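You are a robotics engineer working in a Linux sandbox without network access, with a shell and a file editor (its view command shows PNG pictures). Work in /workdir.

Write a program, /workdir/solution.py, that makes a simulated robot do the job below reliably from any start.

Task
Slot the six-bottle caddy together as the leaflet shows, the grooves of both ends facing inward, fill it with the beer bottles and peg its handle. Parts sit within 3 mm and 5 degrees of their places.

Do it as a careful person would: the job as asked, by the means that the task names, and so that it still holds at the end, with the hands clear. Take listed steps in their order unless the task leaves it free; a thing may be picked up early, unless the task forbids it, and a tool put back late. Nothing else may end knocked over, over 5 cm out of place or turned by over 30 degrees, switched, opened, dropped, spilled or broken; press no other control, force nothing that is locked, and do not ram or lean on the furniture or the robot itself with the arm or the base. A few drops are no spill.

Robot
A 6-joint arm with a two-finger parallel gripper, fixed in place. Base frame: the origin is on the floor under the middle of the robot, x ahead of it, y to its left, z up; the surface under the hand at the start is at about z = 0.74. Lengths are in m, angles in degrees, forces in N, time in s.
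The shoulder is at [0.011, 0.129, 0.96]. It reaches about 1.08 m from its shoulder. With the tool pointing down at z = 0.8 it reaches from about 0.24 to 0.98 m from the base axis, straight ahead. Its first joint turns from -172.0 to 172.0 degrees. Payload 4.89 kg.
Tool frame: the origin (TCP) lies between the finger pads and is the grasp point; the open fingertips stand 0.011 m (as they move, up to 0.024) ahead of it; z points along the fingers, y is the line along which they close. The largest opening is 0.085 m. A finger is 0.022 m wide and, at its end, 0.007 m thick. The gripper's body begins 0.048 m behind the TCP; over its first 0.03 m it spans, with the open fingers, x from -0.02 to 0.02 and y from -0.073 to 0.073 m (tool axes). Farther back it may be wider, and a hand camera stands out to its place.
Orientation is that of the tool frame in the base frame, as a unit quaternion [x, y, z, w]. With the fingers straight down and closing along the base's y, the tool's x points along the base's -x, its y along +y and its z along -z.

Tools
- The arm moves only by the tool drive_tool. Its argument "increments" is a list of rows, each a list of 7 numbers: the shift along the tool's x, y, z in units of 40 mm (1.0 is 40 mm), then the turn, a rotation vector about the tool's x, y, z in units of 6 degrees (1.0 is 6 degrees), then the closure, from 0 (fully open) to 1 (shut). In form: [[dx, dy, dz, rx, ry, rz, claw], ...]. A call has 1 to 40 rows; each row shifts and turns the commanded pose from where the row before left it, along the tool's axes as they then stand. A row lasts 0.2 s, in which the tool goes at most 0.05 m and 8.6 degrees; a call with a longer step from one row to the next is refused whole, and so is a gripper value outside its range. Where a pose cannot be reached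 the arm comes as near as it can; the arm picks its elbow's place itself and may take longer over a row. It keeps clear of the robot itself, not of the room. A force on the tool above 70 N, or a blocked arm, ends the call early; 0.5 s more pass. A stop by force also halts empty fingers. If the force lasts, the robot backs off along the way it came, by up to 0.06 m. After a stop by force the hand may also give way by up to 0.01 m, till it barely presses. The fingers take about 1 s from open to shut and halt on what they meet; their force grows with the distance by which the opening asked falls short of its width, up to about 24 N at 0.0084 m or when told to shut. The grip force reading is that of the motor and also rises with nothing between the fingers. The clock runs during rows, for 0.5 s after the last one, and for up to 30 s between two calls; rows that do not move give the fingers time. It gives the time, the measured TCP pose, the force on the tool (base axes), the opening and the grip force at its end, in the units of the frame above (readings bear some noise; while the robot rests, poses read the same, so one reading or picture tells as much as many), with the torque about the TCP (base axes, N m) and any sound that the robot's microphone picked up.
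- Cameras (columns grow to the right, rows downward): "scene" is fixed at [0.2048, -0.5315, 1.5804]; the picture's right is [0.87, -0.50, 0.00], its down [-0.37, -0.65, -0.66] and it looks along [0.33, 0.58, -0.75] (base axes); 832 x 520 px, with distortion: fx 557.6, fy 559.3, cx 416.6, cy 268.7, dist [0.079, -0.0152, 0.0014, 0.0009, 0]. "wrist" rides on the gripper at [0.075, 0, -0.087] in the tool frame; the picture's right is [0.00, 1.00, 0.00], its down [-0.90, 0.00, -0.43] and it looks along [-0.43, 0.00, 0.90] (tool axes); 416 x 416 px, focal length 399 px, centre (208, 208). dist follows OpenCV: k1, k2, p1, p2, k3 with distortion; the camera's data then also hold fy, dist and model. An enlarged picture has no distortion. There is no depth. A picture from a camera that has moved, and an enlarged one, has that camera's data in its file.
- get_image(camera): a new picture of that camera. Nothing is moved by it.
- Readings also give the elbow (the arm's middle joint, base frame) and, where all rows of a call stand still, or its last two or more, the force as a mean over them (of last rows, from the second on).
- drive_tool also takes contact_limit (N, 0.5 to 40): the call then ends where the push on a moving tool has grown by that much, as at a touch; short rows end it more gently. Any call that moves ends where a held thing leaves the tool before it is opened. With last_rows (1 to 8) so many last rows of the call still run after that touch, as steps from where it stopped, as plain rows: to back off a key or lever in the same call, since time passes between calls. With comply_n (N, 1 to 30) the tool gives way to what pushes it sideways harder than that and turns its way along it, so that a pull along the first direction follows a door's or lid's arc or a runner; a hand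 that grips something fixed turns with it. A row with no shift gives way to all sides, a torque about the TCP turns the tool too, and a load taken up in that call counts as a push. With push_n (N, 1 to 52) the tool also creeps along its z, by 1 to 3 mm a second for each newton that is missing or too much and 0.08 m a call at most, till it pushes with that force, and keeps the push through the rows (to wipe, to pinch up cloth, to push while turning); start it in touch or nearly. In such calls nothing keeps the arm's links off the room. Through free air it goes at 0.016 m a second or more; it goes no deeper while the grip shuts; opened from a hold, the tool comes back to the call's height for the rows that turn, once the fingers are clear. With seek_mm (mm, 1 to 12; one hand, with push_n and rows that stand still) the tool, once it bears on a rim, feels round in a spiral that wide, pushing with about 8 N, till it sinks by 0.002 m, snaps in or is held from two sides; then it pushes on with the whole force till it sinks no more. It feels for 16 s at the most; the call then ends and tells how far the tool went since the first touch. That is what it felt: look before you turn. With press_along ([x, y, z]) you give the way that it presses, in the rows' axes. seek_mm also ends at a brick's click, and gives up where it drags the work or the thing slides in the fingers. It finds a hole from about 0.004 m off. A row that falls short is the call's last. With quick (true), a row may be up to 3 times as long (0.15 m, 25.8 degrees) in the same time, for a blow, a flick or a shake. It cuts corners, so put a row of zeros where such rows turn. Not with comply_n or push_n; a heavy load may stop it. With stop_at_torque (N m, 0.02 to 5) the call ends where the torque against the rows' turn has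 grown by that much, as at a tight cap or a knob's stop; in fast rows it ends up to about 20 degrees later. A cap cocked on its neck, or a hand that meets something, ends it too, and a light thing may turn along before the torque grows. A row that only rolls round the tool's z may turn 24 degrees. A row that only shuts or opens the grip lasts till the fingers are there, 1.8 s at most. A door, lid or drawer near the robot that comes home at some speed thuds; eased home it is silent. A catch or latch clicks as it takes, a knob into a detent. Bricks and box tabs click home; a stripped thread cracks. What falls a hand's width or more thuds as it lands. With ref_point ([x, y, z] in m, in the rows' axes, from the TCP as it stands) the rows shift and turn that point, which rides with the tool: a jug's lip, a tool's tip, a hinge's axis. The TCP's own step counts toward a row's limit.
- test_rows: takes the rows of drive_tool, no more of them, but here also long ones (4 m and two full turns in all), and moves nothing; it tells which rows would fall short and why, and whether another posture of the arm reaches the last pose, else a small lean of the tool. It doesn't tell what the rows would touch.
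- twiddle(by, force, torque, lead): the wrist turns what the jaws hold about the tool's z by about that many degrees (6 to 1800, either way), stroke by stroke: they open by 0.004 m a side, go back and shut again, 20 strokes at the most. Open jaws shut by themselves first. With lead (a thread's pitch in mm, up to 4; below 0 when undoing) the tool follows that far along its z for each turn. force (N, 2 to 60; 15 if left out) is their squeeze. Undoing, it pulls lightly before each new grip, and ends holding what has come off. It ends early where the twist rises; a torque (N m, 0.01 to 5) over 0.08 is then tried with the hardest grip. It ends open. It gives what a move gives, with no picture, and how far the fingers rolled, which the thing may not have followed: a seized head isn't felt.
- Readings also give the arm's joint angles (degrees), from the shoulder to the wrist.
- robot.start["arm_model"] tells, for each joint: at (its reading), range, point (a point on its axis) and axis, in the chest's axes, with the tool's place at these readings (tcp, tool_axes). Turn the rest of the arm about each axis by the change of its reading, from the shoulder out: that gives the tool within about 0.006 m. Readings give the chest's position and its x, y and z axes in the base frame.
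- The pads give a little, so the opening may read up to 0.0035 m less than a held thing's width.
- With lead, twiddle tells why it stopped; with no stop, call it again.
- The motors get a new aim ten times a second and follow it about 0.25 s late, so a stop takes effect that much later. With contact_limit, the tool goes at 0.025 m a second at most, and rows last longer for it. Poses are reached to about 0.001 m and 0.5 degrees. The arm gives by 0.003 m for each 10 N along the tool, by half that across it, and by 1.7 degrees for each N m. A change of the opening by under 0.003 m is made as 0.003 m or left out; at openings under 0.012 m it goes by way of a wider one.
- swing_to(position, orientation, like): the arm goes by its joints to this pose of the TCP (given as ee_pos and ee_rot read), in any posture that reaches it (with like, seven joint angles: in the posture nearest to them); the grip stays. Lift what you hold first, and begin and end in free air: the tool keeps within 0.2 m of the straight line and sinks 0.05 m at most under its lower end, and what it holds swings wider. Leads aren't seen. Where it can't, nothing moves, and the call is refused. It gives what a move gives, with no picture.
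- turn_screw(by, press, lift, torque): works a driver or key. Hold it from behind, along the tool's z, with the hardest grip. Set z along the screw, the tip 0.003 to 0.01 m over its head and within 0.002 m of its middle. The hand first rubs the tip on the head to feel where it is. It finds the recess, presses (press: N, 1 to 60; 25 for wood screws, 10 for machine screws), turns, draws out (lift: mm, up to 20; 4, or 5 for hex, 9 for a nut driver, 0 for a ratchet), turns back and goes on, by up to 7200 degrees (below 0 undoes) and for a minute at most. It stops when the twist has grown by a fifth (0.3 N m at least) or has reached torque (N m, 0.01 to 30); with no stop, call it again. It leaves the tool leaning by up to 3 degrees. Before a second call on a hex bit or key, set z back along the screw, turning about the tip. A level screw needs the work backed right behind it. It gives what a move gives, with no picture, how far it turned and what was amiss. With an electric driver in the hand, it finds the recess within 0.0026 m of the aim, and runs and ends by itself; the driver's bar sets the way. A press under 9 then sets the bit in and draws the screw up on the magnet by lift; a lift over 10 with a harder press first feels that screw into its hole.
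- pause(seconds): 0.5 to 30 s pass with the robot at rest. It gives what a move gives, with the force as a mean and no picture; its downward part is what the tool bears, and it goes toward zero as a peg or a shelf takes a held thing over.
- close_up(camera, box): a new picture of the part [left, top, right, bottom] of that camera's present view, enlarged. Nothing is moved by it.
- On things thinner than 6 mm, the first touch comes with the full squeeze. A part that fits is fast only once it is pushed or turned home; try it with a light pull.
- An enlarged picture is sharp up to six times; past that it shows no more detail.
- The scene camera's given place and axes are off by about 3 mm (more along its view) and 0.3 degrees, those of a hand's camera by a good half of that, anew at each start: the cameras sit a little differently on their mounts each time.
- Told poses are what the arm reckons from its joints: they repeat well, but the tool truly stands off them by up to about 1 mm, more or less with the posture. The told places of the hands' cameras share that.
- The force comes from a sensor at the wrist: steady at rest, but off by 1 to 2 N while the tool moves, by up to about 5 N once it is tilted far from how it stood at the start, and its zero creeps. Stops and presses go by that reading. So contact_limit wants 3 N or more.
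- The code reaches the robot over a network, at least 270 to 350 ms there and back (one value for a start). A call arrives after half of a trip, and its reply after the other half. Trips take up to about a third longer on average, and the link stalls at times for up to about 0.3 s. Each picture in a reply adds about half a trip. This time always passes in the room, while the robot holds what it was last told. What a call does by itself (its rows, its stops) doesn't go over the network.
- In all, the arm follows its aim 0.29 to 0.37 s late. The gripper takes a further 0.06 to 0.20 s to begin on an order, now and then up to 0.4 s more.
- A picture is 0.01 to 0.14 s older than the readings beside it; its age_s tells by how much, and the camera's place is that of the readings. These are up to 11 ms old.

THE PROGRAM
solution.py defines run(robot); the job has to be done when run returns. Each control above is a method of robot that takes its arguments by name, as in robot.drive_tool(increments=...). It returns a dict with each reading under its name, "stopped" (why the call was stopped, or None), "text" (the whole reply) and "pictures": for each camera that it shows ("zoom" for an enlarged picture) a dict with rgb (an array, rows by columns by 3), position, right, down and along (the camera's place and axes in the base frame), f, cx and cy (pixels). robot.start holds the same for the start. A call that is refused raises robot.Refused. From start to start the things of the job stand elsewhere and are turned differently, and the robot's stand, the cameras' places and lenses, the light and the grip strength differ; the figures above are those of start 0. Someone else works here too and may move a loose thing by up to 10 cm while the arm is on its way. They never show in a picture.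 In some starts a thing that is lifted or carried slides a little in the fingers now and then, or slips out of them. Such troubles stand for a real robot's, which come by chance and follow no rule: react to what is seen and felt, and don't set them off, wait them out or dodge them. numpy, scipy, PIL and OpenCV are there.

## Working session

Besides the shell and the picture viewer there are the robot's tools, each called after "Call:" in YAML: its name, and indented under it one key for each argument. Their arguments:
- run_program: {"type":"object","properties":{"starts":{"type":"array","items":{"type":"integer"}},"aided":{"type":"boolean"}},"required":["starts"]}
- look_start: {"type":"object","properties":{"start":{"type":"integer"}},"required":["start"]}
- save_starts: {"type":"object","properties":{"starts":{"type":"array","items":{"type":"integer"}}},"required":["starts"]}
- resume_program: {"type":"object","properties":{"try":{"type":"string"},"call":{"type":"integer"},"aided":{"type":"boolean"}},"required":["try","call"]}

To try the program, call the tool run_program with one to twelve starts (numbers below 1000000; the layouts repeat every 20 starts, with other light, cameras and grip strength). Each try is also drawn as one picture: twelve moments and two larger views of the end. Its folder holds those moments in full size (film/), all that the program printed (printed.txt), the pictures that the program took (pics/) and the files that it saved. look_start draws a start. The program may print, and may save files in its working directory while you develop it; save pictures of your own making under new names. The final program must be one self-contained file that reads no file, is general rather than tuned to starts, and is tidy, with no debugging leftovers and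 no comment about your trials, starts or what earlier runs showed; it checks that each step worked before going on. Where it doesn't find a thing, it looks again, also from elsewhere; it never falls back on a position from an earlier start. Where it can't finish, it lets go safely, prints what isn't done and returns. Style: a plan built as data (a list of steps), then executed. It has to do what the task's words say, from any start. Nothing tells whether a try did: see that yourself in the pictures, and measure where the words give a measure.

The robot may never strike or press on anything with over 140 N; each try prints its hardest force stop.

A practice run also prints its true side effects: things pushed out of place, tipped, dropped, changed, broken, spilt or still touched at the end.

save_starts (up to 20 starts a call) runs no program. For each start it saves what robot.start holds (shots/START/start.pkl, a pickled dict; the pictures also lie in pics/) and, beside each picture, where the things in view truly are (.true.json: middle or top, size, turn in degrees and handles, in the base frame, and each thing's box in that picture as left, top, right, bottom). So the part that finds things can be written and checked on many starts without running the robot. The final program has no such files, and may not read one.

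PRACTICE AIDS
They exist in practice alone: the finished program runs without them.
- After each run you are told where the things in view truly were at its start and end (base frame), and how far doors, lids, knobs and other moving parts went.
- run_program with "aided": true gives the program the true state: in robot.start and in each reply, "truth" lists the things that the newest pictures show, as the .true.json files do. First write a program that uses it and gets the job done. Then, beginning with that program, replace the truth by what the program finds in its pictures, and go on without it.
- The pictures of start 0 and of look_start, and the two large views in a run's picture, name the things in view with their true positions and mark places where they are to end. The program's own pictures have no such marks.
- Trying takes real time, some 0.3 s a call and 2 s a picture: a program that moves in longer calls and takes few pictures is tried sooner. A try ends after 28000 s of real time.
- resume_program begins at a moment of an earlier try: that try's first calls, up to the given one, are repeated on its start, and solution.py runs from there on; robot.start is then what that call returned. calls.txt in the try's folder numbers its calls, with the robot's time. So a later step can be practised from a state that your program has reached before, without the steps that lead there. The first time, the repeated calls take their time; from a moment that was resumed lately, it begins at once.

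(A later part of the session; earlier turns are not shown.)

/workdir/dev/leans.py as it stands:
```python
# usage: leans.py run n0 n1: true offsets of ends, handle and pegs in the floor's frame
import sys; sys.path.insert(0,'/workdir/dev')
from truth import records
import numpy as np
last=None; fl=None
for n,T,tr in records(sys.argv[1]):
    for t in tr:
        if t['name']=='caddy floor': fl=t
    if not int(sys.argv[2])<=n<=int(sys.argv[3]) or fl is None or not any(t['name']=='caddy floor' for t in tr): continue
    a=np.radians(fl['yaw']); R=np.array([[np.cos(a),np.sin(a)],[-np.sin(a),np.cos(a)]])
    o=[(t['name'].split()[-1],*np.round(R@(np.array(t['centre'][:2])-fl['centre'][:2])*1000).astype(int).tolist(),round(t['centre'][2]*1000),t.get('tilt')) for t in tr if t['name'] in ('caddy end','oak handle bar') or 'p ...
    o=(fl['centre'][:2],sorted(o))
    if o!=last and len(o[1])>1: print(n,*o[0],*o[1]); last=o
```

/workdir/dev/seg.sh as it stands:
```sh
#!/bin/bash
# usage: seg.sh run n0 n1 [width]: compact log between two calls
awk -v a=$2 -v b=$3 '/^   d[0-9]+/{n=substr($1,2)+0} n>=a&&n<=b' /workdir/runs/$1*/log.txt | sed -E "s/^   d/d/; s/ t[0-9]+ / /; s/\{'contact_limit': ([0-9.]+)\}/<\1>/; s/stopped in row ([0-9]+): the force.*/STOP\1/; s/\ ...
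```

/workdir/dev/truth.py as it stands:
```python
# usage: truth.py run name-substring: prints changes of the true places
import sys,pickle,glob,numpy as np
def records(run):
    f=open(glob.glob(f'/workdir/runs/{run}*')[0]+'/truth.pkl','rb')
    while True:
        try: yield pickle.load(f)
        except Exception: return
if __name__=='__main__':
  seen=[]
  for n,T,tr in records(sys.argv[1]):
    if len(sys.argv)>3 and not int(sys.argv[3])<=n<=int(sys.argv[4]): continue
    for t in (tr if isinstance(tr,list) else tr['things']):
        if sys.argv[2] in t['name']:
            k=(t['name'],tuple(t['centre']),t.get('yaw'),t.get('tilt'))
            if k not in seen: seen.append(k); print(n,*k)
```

```bash
cd /workdir; dev/seg.sh 034_start82 572 611 200
```

```text
d573 r1 [567.6 -104.5 794.7] F [-1.5 -0.2 -0.8] M [-0.01 0.01 -0.03] w14.9 
d574 r6 [567.4 -104.3 814.3] F [-1.7 -0.2 -1.9] M [-0.02 0.1 -0.04] w14.9 
d576 r28 [660.9 338.5 1006.7] F [-1.9 -0.2 -1.6] M [0.01 0.1 -0.01] w14.9 
 fit [577, 578] [-0.21 0.14 0.23 0.02 0.01 0.01] [-0.25 0.07 -0.17 -0. -0.13 0.14] sup [0.87 0.91 0.93 0.49] [71 534 189 131] 0.2s
 SLID 577 show [1.31 2. 1.81]
 fit [577, 578] [0.19 0.37 0.51 0.01 0.01 -0.01] [0.06 0.02 0.02 0. -0. -0.02] sup [0.84 0.92 0.96 0.88] [70 531 205 134] 0.3s
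d579 r26 [692.8 365.3 954.2] F [0.2 -0.6 -1.5] M [0.07 0.01 -0.01] w14.9 
 fit [580, 581] [-0.25 -0.34 0.06 -0. 0. 0.03] [-1.03 0.05 0.16 0. -0.54 -0.09] sup [0.6 0.91 0.73 0.4] [81 534 204 73] 0.4s
 fit [580, 581] [-0.21 -0.31 0.1 -0. 0. 0.04] [-0.11 -0.16 -0.55 0. -2. 0.07] sup [0.59 0.92 0.91 0.3] [82 534 188 71] 0.7s
 SLID 580 [1.53 2.61 2.13]
 fit [580, 581] [0.2 -0.15 0.17 0.01 0. -0.03] [0.07 -0.01 0.03 0.01 -0. 0.01] sup [0.63 0.93 0.83 0.87] [84 531 188 75] 0.2s
 fit [580, 581] [-0.01 -0.54 0.04 0.01 0. -0.04] [-0.34 -0.11 0.44 -0. 0.68 0.07] sup [0.64 0.92 0.92 0.67] [84 531 195 76] 0.3s
d582 r6 [693.2 355.7 956.6] F [0. -0.3 -1.5] M [0.07 0.04 -0.01] w14.9 
d584 r4 [693.2 355.4 956.4] F [0.3 -0.1 -1.4] M [0.06 0.04 -0.03] w14.9 
 align 584 [-0.04 0.19 0.04]
d585 r2 [693.7 347.1 956.3] F [0.7 0.2 -2.] M [0.05 0.04 -0.02] w14.9 
d586 r2 [694. 341. 956.6] F [-0.1 0.2 -2.1] M [0.07 0.03 -0.02] w14.9 
d587 r2 [694.1 336. 956.3] F [0.5 0. -1.3] M [-0.02 0.08 -0.05] w14.9 
 feel [] level 238.6 left 224.1 miss [-224.13 -0.15 0.67] felt [0. 0. 0. 0. 0. 0.]
d588 r31 [697.9 252.1 956.6] F [0.2 0.3 0.4] M [-0.21 -0.04 0.03] w14.9 <5> STOP24
d589 r10 [700. 215.1 957.2] F [0.1 1.2 2.] M [-0.15 0.05 -0.04] w14.9 <5> STOP10
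 advance 102.3 -> 103.2
 fit [590, 591] [0.15 -0.16 0.44 -0. -0. -0.2] [0.13 0.38 0.03 -0.08 0.72 -0.] [-0.07 -0.2 0. 0.05 -0.11 -0.02] [0.13 -0.08 0.16 0.01 -0. 0.03] sup [0.92 0.89 0.85 0.92 0.25 0.95 0.98 0.79] [61 244 18
d592 r4 [700.2 206.3 957.6] F [0. 2.2 3.2] M [-0.11 0.01 -0.01] w14.9 <4> 
 fit [593, 594] [-0.41 -0.03 0.26 0. -0.01 -0.04] [0.17 0.14 0. -0.04 0.73 0.04] [-0.08 -0.22 0. 0.05 -0.13 0.02] [0.13 -0.07 0.15 0.01 0.01 0.01] sup [0.84 0.85 0.84 0.85 0.1 0.95 0.97 0.76] [55 241 
 rehold 593 [-1.29 0.92 0.06]
 fit [593, 594] [0.07 -0.3 0.28 0.01 -0. -0.02] [0.1 0.07 -0. -0.01 -0.01 0.04] [-0.05 -0.16 0. 0.03 0.08 0.01] [0.07 -0.04 0.06 0. -0.02 0.03] sup [0.59 0.85 0.84 0.86 0.4 0.95 0.96 0.92] [56 239 192
 fit [593, 594] [0.74 -0.09 0.48 0.01 -0. -0.04] [0.14 0.07 -0. -0. -0.03 0.04] [-0.08 -0.13 -0. 0.02 -0.04 -0.01] [-0.18 -0.08 0.32 -0. 0.43 0.08] sup [0.84 0.9 0.85 0.88 0.3 0.95 0.81 0.79] [54 239 
d595 r1 [700.2 206. 957.7] F [0. 0. -1.6] M [0. 0.03 -0.03] w25.9 
d596 r6 [699.3 227.1 994.6] F [0.4 0. -1.3] M [0.01 0.02 -0.03] w25.9 
STEP 19 handle, second end call 596 real 1227 cpu 92
d597 r40 [705.7 111.3 998.8] F [-0.3 -0.5 0.1] M [0.01 0.02 0.] w25.9 
 fit [598, 599] [0.39 0.08 0.11 0. 0.03 0.] [-0. -0.21 -0. 0.05 0.11 -0.06] [0.02 -0.17 0.01 0.05 0.14 0.07] sup [0.72 0.89 0.57 0.95 0. 0.94] [304 483 86 162 0 271] 0.3s
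 fit [598, 599] [0.65 0.15 0.33 0.02 0.01 -0.] [0.02 -0.2 -0. 0.04 0.1 -0.05] [-0.06 -0.21 0. 0.05 0.04 0.04] sup [0.72 0.92 0.57 0.95 0. 0.95] [303 456 86 163 0 271] 0.5s
 fit [602, 603] [-0.03 0.28 0.18 -0. -0. 0.09] [-0.01 -0.23 -0. 0.04 -0.04 -0.03] [-0.02 -0.19 0.01 0.05 0.14 0.04] [0.04 -0.06 -0.03 -0. -0.05 0.02] sup [0.69 0.9 0.67 0.9 0. 0.94 0.98 0.71] [227 316
 fit [602, 603] [-0.01 0.26 0.21 -0. 0. 0.08] [-0.01 -0.24 -0. 0.04 -0.06 -0.02] [-0.01 -0.2 0.01 0.05 0.15 0.04] [0.01 -0.05 -0.05 -0. -0.01 0.02] sup [0.69 0.91 0.66 0.91 0. 0.94 0.98 0.7] [228 317 
 holes [-0.88 7.06] [-103.18 -0.65 1.02 0. -0.38 0.18]
d604 r2 [704. 117.1 1000.2] F [-0.1 -0.3 -0.4] M [0.02 0. -0.01] w25.9 
 fit [605] [-0.1 0.09 0.04 0. -0.12 0.03] sup [0.98] [143] 0.0s
d606 r9 [704.5 117.9 956.] F [0.2 -0.3 0.3] M [0.01 0.03 0.] w25.9 <6> 
 fit [607] [-0.01 -0.12 0.03 0. 0.01 0.05] sup [0.98] [138] 0.1s
d608 r1 [704.6 117.9 956.2] F [0.2 -0.2 0.2] M [0.02 0.01 0.] w15.1 
 fit [609, 610] [0.04 0.17 0.16 -0. -0. 0.12] [-0.06 -0.1 -0. 0.01 -0.48 -0.02] [-0. -0.16 0.01 0.05 0.14 0.02] [0.23 -0.35 -0. 0. 0.3 -0.06] sup [0.59 0.91 0.69 0.88 0. 0.94 0.94 0.48] [217 319 55 10
 fit [609, 610] [0.13 0.07 0.19 0. -0. 0.06] [-0.06 -0.1 -0. 0.01 -0.48 -0.01] [0. -0.17 0.01 0.05 0.18 0.02] [0.24 -0.35 -0.02 0. 0.34 -0.07] sup [0.62 0.92 0.68 0.87 0. 0.93 0.94 0.44] [220 319 54 1
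d611 r4 [704.7 117.8 956.] F [0.8 0.3 1.7] M [0.14 -0.13 -0.06] w14.9 
```

```bash
cd /workdir; for r in 80 82 83 84 85 86 87 88 89 90 91; do echo "== $r"; awk '/^STEP 19/{p=1} /^STEP 20/{p=0} p' runs/034_start$r/log.txt | grep -E "holes|feel|TROUBLE|SLID|advance" | sed -E 's/\[ +/[/g; s/ +\]/]/g; s/ +/ /g; s/level 34.0//; s/felt \[0. 0. 0. 0. 0. 0.\]//' | cut -c1-110 | head -16; done
```

```text
== 80
 holes [0.18 8.41] [-94.7 0.24 -0.79 -0.04 5.03 0.36]
 advance 39.0 -> 38.5
 feel []  left 18.2 miss [-18.22 -0.62 1.28] 
 advance 0.0 -> -0.1
 holes [6.14 7.87] [[-1.29 -0.04 1.62]]
 holes [-7.28 3.77] [[-0.87 -0.37 -0.86]]
 holes [-0.64 5.24] [[1.2 -0.46 0.82]]
 holes [-2.64 3.43] [[-0.4 -0.17 0.55]]
 holes [-2.83 3.21] [[-0.6 -0.24 0.5]]
 holes [-0.36 3.17] [-0.72 -0.41 0.19 -0.06 -0.36 -0.09]
== 82
 holes [-0.88 7.06] [-103.18 -0.65 1.02 0. -0.38 0.18]
 advance 39.0 -> 39.1
 feel []  left 19.8 miss [-19.76 0.98 -0.17] 
 advance 0.0 -> 1.8
 holes [10.28 -3.27] [[-1.52 -0.25 0.46]]
 holes [7.2 0.58] [[0.41 0.5 0.85]]
 holes [8.91 -3.65] [[0.39 0.96 0.11]]
 holes [8.63 0.45] [[0.24 -0.78 -0.16]]
 holes [8.41 -0.71] [[-0.63 -0.56 0.31]]
 holes [8.82 -4.67] [-1.14 0.07 -0.03 0.23 -0.22 -0.02]
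TROUBLE 648 Trouble('the handle and the ends do not sit in their places')
 holes [10.58 -2.19] [-3.78 -0.68 -5.79 -0.02 3.54 0.1]
TROUBLE 665 Missing('the caddy is not where it was')
 holes [0.14 7.71] [-25.02 -0.98 -5.81 -0.03 3.5 0.36]
 feel [0]  left 26.2 miss [-26.21 -0.62 -0.72] 
 feel [0]  left 26.3 miss [-26.25 0.12 -0.5] felt [0. 0.21 0.38 0.12 0. 0.]
== 83
 holes [-0.11 4.42] [-99.79 0.52 -0.27 -0.08 -0.21 -0.84]
 advance 39.0 -> 38.4
 feel []  left 19.3 miss [-19.25 -0.12 0.13] 
 advance 0.0 -> -0.9
 holes [3.36 8.22] [[-0.3 0.64 0.73]]
 holes [-0.35 -1.16] [[0.05 0.09 1.66]]
 holes [-0.65 -0.78] [-0.44 -0.24 -0.32 -0.13 -0.41 0.18]
== 84
 holes [-0.52 1.31] [-98.66 0.7 -0.42 -0.08 -0.86 0.35]
 advance 39.0 -> 38.6
 feel [0]  left 19.6 miss [-19.62 0.5 0.43] 
 feel [0]  left 20.4 miss [-20.39 -0.12 0.52] felt [0. 0.21 0.38 0.12 0. 0.]
 feel [0]  left 19.7 miss [-19.74 0.22 0.1] felt [-0. -0.72 0.29 0.07 0. 0.]
 feel [0]  left 19.9 miss [-19.87 0.29 0.19] felt [0. -0.21 -1.24 -0.01 0. 0.]
 feel []  left 18.5 miss [-18.5 0.62 -0.04] felt [0. 0.2 1.1 0.1 0. 0.]
 advance 0.0 -> 0.4
 holes [2.78 -0.75] [[-1.59 1.08 1.5]]
 holes [-0.06 -0.6] [[-0.33 -0.03 1.26]]
 holes [0. -0.54] [-0.32 -0.51 0.54 0.35 -0.29 0.19]
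== 85
 holes [0.11 7.91] [-94.14 -0.89 -0.64 0.03 4.94 -0.15]
 advance 39.0 -> 39.9
 feel []  left 18.8 miss [-18.82 -0.38 0.45] 
 advance 0.0 -> 0.5
 holes [-0.45 4.66] [[-0.89 -0.96 0.5]]
 holes [-0.51 4.75] [[0.41 0.06 0.32]]
 holes [-0.68 3.82] [[0.44 0.08 1.21]]
 holes [-0.54 1.22] [[-0.36 0.21 0.4]]
 holes [-0.51 1.44] [-0.43 0.08 -0.13 0.02 -0.24 -0.06]
== 86
 holes [0.05 7.36] [-96.97 -0.23 0.57 -0.01 -0.01 0.23]
 advance 39.0 -> 39.0
 feel [0]  left 20.3 miss [-20.28 0.14 -0.85] 
 feel [0]  left 19.9 miss [-19.93 0.09 -0.54] felt [-0. 0.3 -0.31 0.13 0. 0.]
 feel [0]  left 20.2 miss [-20.18 -0.07 -0.29] felt [0. -0.7 -0.7 0.13 0. 0.]
 feel [0]  left 19.8 miss [-19.84 -0.4 0.63] felt [-0. -0.5 0.97 -0. 0. 0.]
 feel [0]  left 19.6 miss [-19.6 -0.15 0.55] felt [0. 0.61 0.82 -0.05 0. 0.]
 feel [0]  left 20.2 miss [-20.22 0.29 -0.21] felt [-0. 0.25 -1.32 -0.04 0. 0.]
 feel [0]  left 19.9 miss [-19.92 0.1 -0.17] felt [-0. -1.03 -0.32 0.01 0. 0.]
 feel [0]  left 19.7 miss [-19.73 0.03 0.08] felt [-0. -0.01 1.81 0.17 0. 0.]
 feel [0]  left 20.0 miss [-20.04 0.07 -0.43] felt [-0. 1.24 -0.38 0.02 0. 0.]
TROUBLE 677 Trouble('the handle does not go in')
 holes [6.93 5.42] [-80.41 -0.23 -3.04 0. 7.34 1.]
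 advance 39.0 -> 39.0
 feel [0]  left 20.0 miss [-19.99 -0.29 0.11] 
 feel [0]  left 19.9 miss [-19.85 0.13 0.01] felt [0. -0.27 -0.65 0.16 0. 0.]
== 87
 holes [-1.68 4.91] [-98.62 -0.6 -0.16 -0. -0.17 0.29]
 advance 39.0 -> 38.6
 feel []  left 18.6 miss [-18.59 0.57 0.14] 
 advance 0.0 -> 0.4
 holes [4.78 0.97] [[0.43 -0.05 1.14]]
 holes [0.22 -0.49] [[0.15 0.26 0.68]]
 holes [0.31 -0.59] [-0.35 0.07 0.14 -0.01 -0.25 0.12]
== 88
 holes [0.53 0.61] [-103.5 1.64 -0.48 -0.06 -2.11 -0.49]
 advance 39.0 -> 38.7
 feel [0]  left 20.3 miss [-20.3 0.04 -0.11] 
 feel [0]  left 20.3 miss [-20.33 -0.39 0.19] felt [0. -0.27 -0.65 0.16 0. 0.]
 feel [0]  left 20.1 miss [-20.07 0.08 -0.27] felt [-0. 0.97 -0.19 0.14 0. 0.]
 feel [0]  left 20.6 miss [-20.57 0.15 -0.36] felt [0. -0.4 1.12 -0.09 0. 0.]
 feel [0]  left 20.4 miss [-20.38 -0.42 -0.19] felt [-0. -0.59 -0.85 0.01 0. 0.]
 feel [0]  left 19.8 miss [-19.82 0.36 0.33] felt [-0. -0.05 -1.42 0.15 0. 0.]
 feel [0]  left 19.4 miss [-19.36 -0.05 -0.52] felt [-0. -1.09 0.3 0.2 0. 0.]
 feel [0]  left 20.2 miss [-20.16 0.22 1.19] felt [0. 0.83 1.1 0.21 0. 0.]
 feel [0]  left 19.5 miss [-19.48 0.01 -0.51] felt [-0. -1.27 -1.37 0.24 0. 0.]
TROUBLE 663 Trouble('the handle does not go in')
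 holes [3.66 0.23] [-52.94 -0.79 -5.57 0. 6.78 -0.14]
TROUBLE 678 Missing('the handle is not where it was')
 holes [3.42 -0.03] [-44.25 -0.09 -7.46 -0.12 6.42 -0.43]
 feel []  left 19.0 miss [-18.97 -0.18 0.27] 
== 89
 holes [0.4 7.85] [-93.13 0.52 -1.55 0.07 5.35 0.19]
 advance 39.0 -> 39.0
 feel []  left 19.2 miss [-19.17 -0.15 -0.51] 
 advance 0.0 -> 0.6
 holes [7.57 9.09] [[-0.53 -0.23 0.06]]
 holes [-0.11 2.33] [[0.26 -0.19 0.94]]
 holes [0.59 0.26] [0.24 0.62 -0.6 0.08 -0.28 -0.17]
== 90
 holes [-1.13 6.62] [-99.17 -0.04 0.03 0.01 0.08 0.3]
 advance 39.0 -> 38.7
 feel []  left 18.5 miss [-18.54 -0.33 0.13] 
 advance 0.0 -> 0.2
 holes [5.01 3.23] [[-0.21 -0.31 0.64]]
 holes [-1.43 -0.68] [[0.42 -0.87 1.26]]
 holes [-1.23 0.3] [-0.65 -0.2 -0.24 0.13 -0.32 0.23]
== 91
 holes [-1.07 6.01] [-100.25 -0.26 0.37 -0.03 0.3 0.03]
 advance 39.0 -> 39.5
 feel []  left 19.3 miss [-19.33 0.43 -0.08] 
 advance 0.0 -> -0.0
 holes [-0.54 7.51] [[-0.86 0.79 0.42]]
 holes [-0.3 -1.16] [[-0.57 0.65 0.23]]
 holes [1.16 -0.96] [-0.35 0.6 0.63 0.01 0.18 0.06]
```

```bash
cd /workdir; n=$(grep "^STEP 19" runs/034_start88/log.txt | awk '{print $7}'); echo $n; dev/seg.sh 034_start88 $n $((n+50)) 130 | grep -v "^ fit"; python3 dev/leans.py 034_start88 $n $((n+100)) | head -30
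```

```text
572
d572 r6 [565.9 33.6 997.5] F [0.5 1.3 -0.6] M [-0. -0. -0.02] w26.0 
STEP 19 handle, second end call 572 real 1177 cpu 86
d573 r38 [662.5 51.6 999.6] F [-0.1 0.2 -0.2] M [-0. 0. 0.02] w26.0 
 holes [0.53 0.61] [-103.5 1.64 -0.48 -0.06 -2.11 -0.49]
d580 r2 [665.6 52.5 1001.4] F [-0.1 0.3 -0.8] M [0. -0. 0.] w26.0 
d582 r10 [667.7 52.9 956.1] F [0.1 0.9 0.3] M [-0. -0.01 0.01] w26.0 <6> 
d584 r1 [667.6 52.8 956.] F [0.1 0.4 0.3] M [-0.07 -0.01 0.03] w15.2 
d587 r5 [667.9 52.9 954.7] F [0. 0.8 0.2] M [0.04 -0.01 0.] w15.2 
d589 r4 [668.2 52.9 954.2] F [0.2 1.3 2.2] M [0.15 0.18 -0.07] w14.7 
 align 589 [0.03 0.02 -0.03]
d590 r17 [731.4 64.6 953.7] F [-0.4 0.5 -0.2] M [0. -0.02 0.] w14.7 <4.0> 
 advance 39.0 -> 38.7
d593 r4 [730.7 63.7 954.2] F [-0.2 0.8 -0.7] M [0.07 -0.13 -0.05] w14.7 
d594 r4 [731.1 63.9 954.7] F [-0.5 0.8 -0.1] M [0.07 -0.24 -0.01] w14.7 
 align 595 [0.57 -0.08 0.28]
d596 r2 [737.8 65.6 954.9] F [-1.3 0.2 -0.4] M [0.01 -0.12 0.01] w14.7 
d597 r2 [744.1 66.6 954.6] F [-0.9 -0.2 -0.4] M [0.01 -0.12 -0.01] w14.7 
d598 r2 [748.8 67.4 954.6] F [-3.3 -1.6 -0.6] M [-0.21 0.3 -0.03] w14.7 
 feel [0] level 34.0 left 20.3 miss [-20.3 0.04 -0.11] felt [0. 0. 0. 0. 0. 0.]
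d599 r7 [732. 63.9 954.2] F [1.1 1. -0.3] M [0.1 -0.36 -0.01] w14.7 
d602 r4 [730.6 63.4 954.5] F [-0.5 1.1 -0.3] M [0.09 -0.05 -0.05] w14.7 
 align 602 [-0.81 -0.05 0.29]
d603 r2 [739.2 65.2 954.] F [-0.8 1.1 -0.5] M [0.14 0.03 -0.11] w14.7 
d604 r2 [745.3 66.1 954.7] F [-1.5 0.5 0.] M [0.09 0.16 -0.11] w14.7 
d605 r2 [749.8 66.7 954.4] F [-4.2 -0.8 -0.4] M [-0.14 0.47 -0.09] w14.7 
 feel [0] level 34.0 left 20.3 miss [-20.33 -0.39 0.19] felt [0. -0.27 -0.65 0.16 0. 0.]
d606 r7 [732.4 63.9 954.5] F [0.2 0.8 -0.2] M [0.14 -0.12 -0.08] w14.7 
d609 r5 [730.4 64.6 954.6] F [0.8 0.1 0.1] M [0.01 -0.04 0.] w14.7 
 align 609 [-0.31 -0.1 0.06]
d610 r2 [738.7 66.4 954.7] F [-0.2 0.4 0.1] M [-0.01 -0.02 0.01] w14.7 
d611 r2 [744.6 67.6 954.7] F [-0.7 -0.1 -0.3] M [-0.07 0.09 -0.02] w14.7 
d612 r2 [749.3 68.4 954.4] F [-3.4 -0.8 -0.3] M [-0.07 0.47 -0.] w14.7 
 feel [0] level 34.0 left 20.1 miss [-20.07 0.08 -0.27] felt [-0. 0.97 -0.19 0.14 0. 0.]
d613 r7 [731.7 65.1 954.3] F [0.7 0.6 -0.6] M [0.03 -0.04 0.] w14.7 
d616 r4 [730.5 63. 955.6] F [0.1 0.9 0.1] M [0.12 -0.07 -0.06] w14.7 
d617 r4 [731.2 63.7 955.3] F [0.3 0.8 -0.2] M [0.11 -0.06 -0.1] w14.7 
 align 617 [0.34 -0.01 -0.04]
d618 r2 [738.6 65.5 955.2] F [-0.8 0.5 -0.4] M [0.03 0. -0.03] w14.7 
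d619 r2 [744.7 66.6 955.1] F [-0.6 0. -0.5] M [-0.01 -0.13 -0.] w14.7 
d620 r2 [749. 67.1 955.1] F [-3.7 0.1 -0.7] M [0.02 0.43 -0.04] w14.7 
 feel [0] level 34.0 left 20.6 miss [-20.57 0.15 -0.36] felt [0. -0.4 1.12 -0.09 0. 0.]
d621 r7 [732.6 64. 955.] F [0.1 0.8 -0.6] M [0.14 -0.09 -0.11] w14.7 
574 0.705 0.06 ('end', -102, 0, 852, 0) ('end', 103, -1, 852, 0)
591 0.705 0.06 ('end', -103, 1, 852, 1) ('end', 103, -1, 852, 0)
595 0.705 0.06 ('end', -103, 1, 852, 0) ('end', 103, 0, 854, 0)
600 0.705 0.06 ('end', -104, 1, 852, 1) ('end', 108, 0, 852, 3)
607 0.705 0.06 ('end', -103, 1, 852, 0) ('end', 108, 0, 852, 3)
614 0.705 0.06 ('end', -103, 1, 852, 0) ('end', 103, 0, 852, 0)
622 0.705 0.06 ('end', -103, 1, 852, 0) ('end', 107, 1, 852, 3)
630 0.705 0.059 ('end', -103, 0, 852, 0) ('end', 108, -1, 852, 3)
644 0.705 0.059 ('end', -103, 0, 852, 0) ('end', 107, 0, 852, 3)
656 0.705 0.059 ('end', -103, 0, 852, 0) ('end', 102, -1, 852, 0)
664 0.705 0.059 ('end', -104, 0, 852, 1) ('end', 108, -1, 852, 3)
671 0.705 0.059 ('end', -103, 0, 852, 0) ('end', 100, -1, 852, 1)
```

```bash
cd /workdir; python3 dev/truth.py 034_start88 "handle" 560 700 | grep -v peg | head -30; python3 - <<'E'
import sys; sys.path.insert(0,'dev')
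from truth import records
for n,T,tr in records('034_start88'):
    if n in (591,592,595): print(n,[t['name'] for t in tr])
E
cat dev/show.py; grep -E "^  fit \[(585|591|600|607)" runs/034_start88/log.txt | cut -c1-300
```

```text
591 ['caddy floor', 'caddy end', 'handle peg', 'caddy end', 'handle peg', 'maple slat', 'maple slat', 'red slat', 'red slat', 'maple slat', 'maple slat', 'long divider', 'short divider', 'short divider', 'small beer bottle', 'small beer bottle']
592 ['caddy floor', 'caddy end', 'handle peg', 'caddy end', 'handle peg', 'maple slat', 'maple slat', 'red slat', 'red slat', 'maple slat', 'maple slat', 'long divider', 'short divider', 'short divider', 'small beer bottle', 'small beer bottle']
595 ['caddy floor', 'caddy end', 'handle peg', 'caddy end', 'handle peg', 'maple slat', 'maple slat', 'red slat', 'red slat', 'maple slat', 'maple slat', 'long divider', 'short divider', 'short divider', 'small beer bottle', 'small beer bottle']
# usage: show.py run n [n ...]: pictures with the last fit that used them
import sys,pickle,glob,cv2,numpy as np
run=glob.glob(f'/workdir/runs/{sys.argv[1]}*')[0]; want=[int(a) for a in sys.argv[2:]]
f=open(run+'/fits.pkl','rb'); last={}
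while True:
    try: recs=pickle.load(f)
    except Exception: break
    for n in {n for n,_ in recs}: last[n]=[p for m,p in recs if m==n]
order=[int(l) for l in open(run+'/order.txt')]; files=dict(zip(order[::-1],sorted(glob.glob(run+'/pics/*.png'),key=lambda f:int(f.split('/')[-1].split('_')[0]))[::-1]))
ims=[]; k=1.5 if len(want)<=4 else 1
for n in want:
    im=cv2.imread(files[n]); im=cv2.resize(im,None,fx=k,fy=k,interpolation=cv2.INTER_CUBIC)
    for P,c in zip(last.get(n,[]),[(0,255,0),(255,255,0),(255,0,255)]*9):
        for p in P: cv2.circle(im,(int((p[0]*k-.5)*16),int((p[1]*k-.5)*16)),12,c,-1,cv2.LINE_AA,4)
    cv2.putText(im,str(n),(4,16),0,.5,(0,255,255)); s=416*k/im.shape[0] if im.shape[0]==im.shape[1] else 416*k*1.3/im.shape[1]; im=cv2.resize(im,None,fx=s,fy=s,interpolation=cv2.INTER_AREA); cv=np.zeros((int(416*k)+1,int(416*k*1.3)+2,3),np.uint8); cv[:im.shape[0],:im.shape[1]]=im; ims.append(cv)
c=2 if len(want)<=4 else 3
c=min(c,len(ims))
while len(ims)%c: ims.append(np.zeros_like(ims[0]))
cv2.imwrite('/workdir/view/p.png',np.vstack([np.hstack(ims[i:i+c]) for i in range(0,len(ims),c)]))
  fit [585, 586] [ 0.23  0.47  0.04  0.    0.   -0.07] [-0.02 -0.01  0.    0.01 -0.03 -0.  ] [-0.06  0.13 -0.   -0.02 -0.22 -0.07] [ 0.06 -0.13  0.04 -0.    0.53  0.02] sup [0.81 0.87 0.   0.95 0.63 0.8  0.97 0.78] [219 362   0 203  51 135 104 116] 0.4s
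  fit [591, 592] [-1.01 -0.39  0.24  0.   -0.    0.13] [ 0.13  0.15  0.01 -0.    0.23  0.08] [-0.07  0.03 -0.    0.   -0.27 -0.06] [ 0.06 -0.17 -0.06 -0.    0.51 -0.06] sup [0.47 0.85 0.78 0.97 0.   0.94 0.96 0.65] [100 375 108 157   0 215 104 113] 0.5s
  fit [591, 592] [-1.13 -0.38  0.32  0.   -0.    0.12] [ 0.19  0.15  0.01 -0.    0.21  0.05] [-0.07  0.03 -0.    0.   -0.3  -0.06] [ 0.06 -0.17 -0.06 -0.    0.5  -0.07] sup [0.51 0.84 0.75 0.96 0.   0.92 0.96 0.64] [101 375 108 158   0 215 104 113] 0.7s
  fit [600, 601] [ 0.9  -0.17  0.44 -0.   -0.   -0.08] [-0.05  0.2   0.01 -0.   -0.11 -0.16] [-0.01 -0.03 -0.    0.01 -0.17 -0.07] [ 0.05 -0.14 -0.16 -0.    0.37 -0.1 ] sup [0.88 0.91 0.76 0.97 0.   0.89 0.97 0.63] [102 364 112 156   0 217 106 117] 0.4s
  fit [607, 608] [-0.48 -0.07  0.65 -0.   -0.    0.09] [ 0.07  0.09  0.    0.01  0.19 -0.04] [-0.03 -0.   -0.    0.01 -0.15 -0.05] [ 0.02 -0.17 -0.08 -0.    0.13 -0.1 ] sup [0.83 0.88 0.83 0.96 0.   0.94 0.95 0.68] [ 89 379  98 150   0 217 106 119] 0.4s
```

```bash
cd /workdir; python3 dev/show.py 034_start88 591 592 607 608
```

```text
(no output)
```

View /workdir/view/p.png

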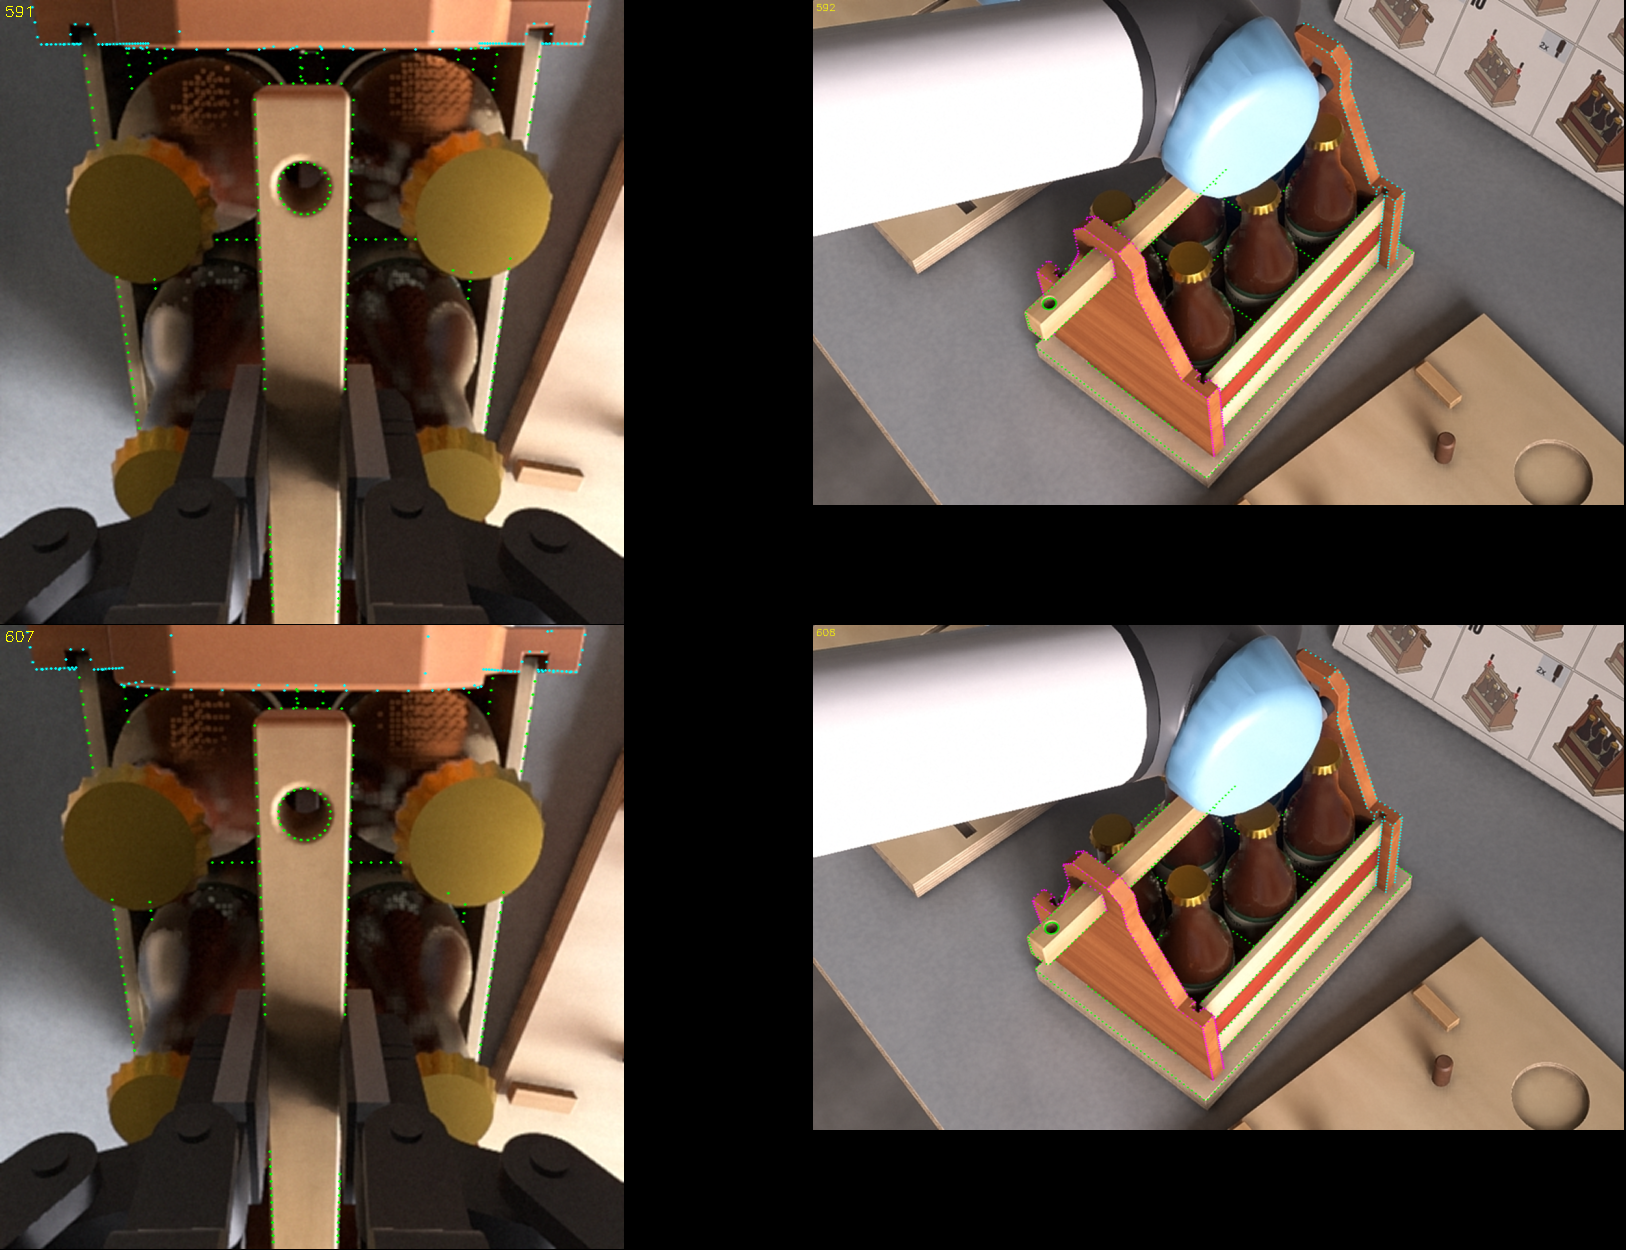

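```bash
cd /workdir; ls runs/034_start80 | grep -v match; awk '/^STEP 20/{p=1} /^STEP 21/{p=0} p' runs/034_start80/log.txt | grep -E "feel|TROUBLE|SLID|rehold|advance|placed|choose" | sed -E 's/\[ +/[/g; s/ +\]/]/g; s/ +/ /g' | cut -c1-130; for r in 82 83; do awk '/^STEP 20/{p=1} p' runs/034_start$r/log.txt | grep -E "feel|TROUBLE|SLID|advance|placed|choose" | sed -E 's/\[ +/[/g; s/ +\]/]/g; s/ +/ /g' | cut -c1-130; done;  awk '/^STEP 19/{p=1} /^STEP 20/{p=0} p' runs/034_start86/log.txt | grep -E "holes|feel|TROUBLE|SLID|advance" | tail -8 | sed -E 's/\[ +/[/g; s/ +\]/]/g; s/ +/ /g'
```

```text
calls.txt
film
film.png
fits.pkl
log.txt
order.txt
pics
printed.txt
solution.py
state0.pkl
state1.pkl
state10.pkl
state11.pkl
state12.pkl
state13.pkl
state14.pkl
state15.pkl
state16.pkl
state17.pkl
state18.pkl
state19.pkl
state2.pkl
state20.pkl
state21.pkl
state22.pkl
state3.pkl
state4.pkl
state5.pkl
state6.pkl
state7.pkl
state8.pkl
state9.pkl
trouble717.pkl
trouble771.pkl
truth.pkl
 choose [622.46 -131.89 787.51] grip [0] roll 3
 rehold 647 show [0.11 -0.27 -0.88]
 feel [0] level 15.5 left 15.1 miss [-0.09 0.53 15.09] felt [0. 0. 0. 0. 0. 0.]
 feel [0] level 15.5 left 15.2 miss [-0.23 0.37 15.18] felt [-0.18 -0.4 0. 0. 0. 0.]
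 feel [0] level 15.5 left 15.1 miss [-0.02 0.53 15.05] felt [0.32 -0.39 -0. 0. 0. 0.07]
 feel [0] level 15.5 left 15.0 miss [0.49 0.72 15.03] felt [0.68 -0.06 -0. 0. 0. -0.18]
 feel [0] level 15.5 left 15.2 miss [-0.35 0.48 15.17] felt [-0.3 0.86 -0. 0. 0. 0.14]
 feel [0] level 15.5 left 14.8 miss [0.17 0.25 14.8] felt [0.67 0.95 0. 0. 0. -0.36]
 feel [0] level 15.5 left 15.1 miss [-0.36 0.46 15.14] felt [-0.22 -0.83 0. 0. 0. -0.]
 feel [0] level 15.5 left 14.8 miss [0.06 0.57 14.78] felt [0.67 -0.96 -0. 0. 0. 0.22]
 feel [0] level 15.5 left 15.1 miss [0.08 0.09 15.12] felt [-0.98 -0.35 0. 0. 0. -0.09]
TROUBLE 717 Trouble('the peg does not go in')
 feel [0] level 15.5 left 15.4 miss [-0.09 0.45 15.44] felt [0. 0. 0. 0. 0. 0.]
 feel [0] level 15.5 left 15.4 miss [-0.46 0.28 15.43] felt [-0.33 -0.2 -0. 0. 0. 0.11]
 feel [0] level 15.5 left 15.1 miss [0.23 0.21 15.08] felt [0.07 -0.39 0. 0. 0. 0.27]
 feel [0] level 15.5 left 15.2 miss [-0.01 0.16 15.22] felt [-0.19 0.73 -0. 0. 0. -0.11]
 feel [] level 15.5 left 6.5 miss [-0.23 -0.3 6.54] felt [0.81 0.12 0. 0. 0. -0.23]
 advance 0.0 -> -0.4
 placed [0.21 0.28 0.06 0.01 0.02 -0.07] floor [628.69 84.62 758.24 -0.03 0. 27.4]
 choose [651.15 -145.12 788.12] grip [0] roll 1
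 SLID 818 show [-1.45 2.05 2.39]
 feel [] level 15.5 left 6.4 miss [-0.14 -0.03 6.44] felt [0. 0. 0. 0. 0. 0.]
 advance 0.0 -> -0.5
 placed [0.38 0.07 0.1 -0.01 0.01 -0.03] floor [707.84 61.08 758.17 -0. -0.02 92.68]
 choose [551.44 -147.27 788.98] grip [0] roll -4
 feel [0] level 15.5 left 13.3 miss [0.45 -0. 13.26] felt [0. 0. 0. 0. 0. 0.]
 feel [0] level 15.5 left 13.9 miss [-0.4 0.15 13.94] felt [0.32 -0.39 -0. 0. 0. 0.07]
 feel [0] level 15.5 left 13.7 miss [0.68 -0.53 13.67] felt [-0.39 0.49 -0. 0. 0. -0.04]
 feel [] level 15.5 left 5.8 miss [0.8 0.18 5.79] felt [0.81 0.12 0. 0. 0. -0.23]
 advance 0.0 -> -1.4
 placed [0.51 0.46 -0.03 -0.01 0. 0.02] floor [707.45 60.61 758.53 -0.01 -0.02 92.78]
 choose [671.27 -136.47 787.77] grip [0] roll 3
 feel [0] level 15.5 left 14.9 miss [-0.03 0.54 14.9] felt [0. 0. 0. 0. 0. 0.]
 feel [0] level 15.5 left 15.0 miss [0.02 0.39 14.99] felt [-0.05 -0.36 -0. 0. 0. -0.04]
 feel [0] level 15.5 left 15.0 miss [-0.29 0.77 14.97] felt [0.68 -0.06 -0. 0. 0. -0.18]
 feel [] level 15.5 left 6.9 miss [-0.1 -0.24 6.87] felt [0.26 -0.59 -0. 0. 0. 0.16]
 advance 0.0 -> -0.2
 placed [0.49 -0.36 -0.04 0. -0.01 -0.2] floor [653.07 70.79 758.32 -0. 0.01 16.32]
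 choose [571.4 -138.28 788.23] grip [0] roll -2
 feel [] level 15.5 left 7.3 miss [-0.41 0.42 7.26] felt [0. 0. 0. 0. 0. 0.]
 advance 0.0 -> -0.4
 placed [0.57 0.71 -0.1 0.01 0.02 0.] floor [652.27 70.47 758.53 -0.01 -0.01 16.15]
 feel [0] level 34.0 left 20.0 miss [-19.99 -0.29 0.11] felt [0. 0. 0. 0. 0. 0.]
 feel [0] level 34.0 left 19.9 miss [-19.85 0.13 0.01] felt [0. -0.27 -0.65 0.16 0. 0.]
 feel [] level 34.0 left 19.5 miss [-19.49 0.65 0.09] felt [0. -0.53 0.53 0.08 0. 0.]
 advance 0.0 -> 0.0
 holes [8.56 8.32] [[-0.18 -0.13 0.93]]
 holes [0.27 6.72] [[0.84 -0.65 0.34]]
 holes [0.55 0.89] [[0.25 -0.54 -0.51]]
 holes [-0.18 -0.14] [-0.31 -0.6 -0.62 0.16 -0.02 0.11]
```

```bash
cd /workdir; for d in runs/031_* runs/034_*; do grep -B4 "slipped out" $d/log.txt | grep -E "^   d|TROUBLE" | tail -n 12 | sed -E "s/ F \[.*\] w/ w/; s/stopped in row/row/; s/: the held thing.*\{/ {/; s/ +/ /g" | cut -c1-120 | sed "s/^/$(basename $d | cut -c5-) /"; done
```

```text
start44  d670 t1380 r1 [ 609.6 -378.9 765.2] w12.9 
start44  d671 t1382 r7 [ 609.4 -378.9 791.1] w12.9 
start44  d673 t1390 r40 [ 746.5 -66.2 1054.3] w0.0 row 35 {'heard': 'thud', 'stopped in row 35': 'the held thing left the tool; 
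start44 TROUBLE 673 Missing('the peg slipped out of the fingers')
start62  d426 t832 r1 [ 703.1 -203.2 922.4] w25.6 
start62  d427 t834 r4 [ 702.8 -203.4 936. ] w25.6 
start62  d429 t837 r31 [ 703. -203.4 1059.7] w0.0 row 8 {'stopped in row 8': 'the held thing left the tool; the commanded pose i
start62 TROUBLE 429 Missing('the bottle slipped out of the fingers')
start62  d576 t1109 r1 [ 502.9 -210.9 921.8] w25.2 
start62  d577 t1111 r4 [ 502.9 -210.9 935.2] w25.2 
start62  d579 t1114 r29 [ 503.2 -210.8 1054.5] w0.0 row 8 {'stopped in row 8': 'the held thing left the tool; the commanded pose
start62 TROUBLE 579 Missing('the bottle slipped out of the fingers')
start71  d271 t490 r1 [735.3 238.7 787.9] w6.1 
start71  d272 t492 r5 [735.2 238.7 803.6] w6.1 
start71  d274 t495 r22 [734.5 238.1 843.3] w0.0 row 5 {'stopped in row 5': 'the held thing left the tool; the commanded pose is 
start71 TROUBLE 274 Missing('the maple slat slipped out of the fingers')
start71  d881 t1587 r1 [ 599.6 -469.9 765. ] w12.9 
start71  d882 t1589 r7 [ 599.5 -470. 790.7] w12.9 
start71  d884 t1595 r40 [ 696.6 -273.9 1053.3] w0.0 row 22 {'heard': 'thud', 'stopped in row 22': 'the held thing left the tool;
start71 TROUBLE 884 Missing('the peg slipped out of the fingers')
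start81  d250 t508 r1 [734.4 422.1 787.3] w5.9 
start81  d251 t510 r5 [734.2 422.1 803.5] w5.9 
start81  d253 t514 r26 [ 733.8 421.8 1036.6] w0.0 row 12 {'heard': 'thud', 'stopped in row 12': 'the held thing left the tool; t
start81 TROUBLE 253 Missing('the maple slat slipped out of the fingers')
start81  d322 t647 r1 [584.3 504.6 817.2] w8.8 
start81  d323 t649 r5 [584.1 504.7 833.3] w8.8 
start81  d325 t653 r29 [ 619.7 469.2 1075.9] w0.0 row 15 {'heard': 'thud', 'stopped in row 15': 'the held thing left the tool; t
start81 TROUBLE 325 Missing('the long divider slipped out of the fingers')
start84  d220 t467 r10 [723.5 373.7 788.2] w21.9 {'contact_limit': 6} 
start84  d222 t469 r1 [723.5 373.6 788. ] w6.0 
start84  d223 t471 r4 [723.5 373.5 804.2] w0.0 row 4 {'stopped in row 4': 'the held thing left the tool; the commanded pose is n
start84 TROUBLE 223 Missing('the maple slat slipped out of the fingers')
start84  d569 t1112 r1 [ 623.1 -147.2 920.7] w25.2 
start84  d570 t1114 r4 [ 622.8 -147.2 934.8] w25.2 
start84  d572 t1116 r26 [ 623. -147.3 966. ] w0.0 row 5 {'stopped in row 5': 'the held thing left the tool; the commanded pose i
start84 TROUBLE 572 Missing('the bottle slipped out of the fingers')
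start89  d212 t461 r9 [733.8 421.6 787.4] w22.0 {'contact_limit': 6} 
start89  d214 t463 r1 [733.9 421.6 787.6] w5.9 
start89  d215 t465 r5 [734.1 421.6 803.6] w0.0 row 5 {'stopped in row 5': 'the held thing left the tool; the commanded pose is n
start89 TROUBLE 215 Missing('the maple slat slipped out of the fingers')
start91  d472 t904 r1 [ 723.5 -242.5 921.1] w25.2 
start91  d473 t906 r4 [ 723.7 -242.3 934. ] w25.2 
start91  d475 t908 r24 [ 723.5 -241.7 1013.6] w0.0 row 7 {'stopped in row 7': 'the held thing left the tool; the commanded pose 
start91 TROUBLE 475 Missing('the bottle slipped out of the fingers')
```

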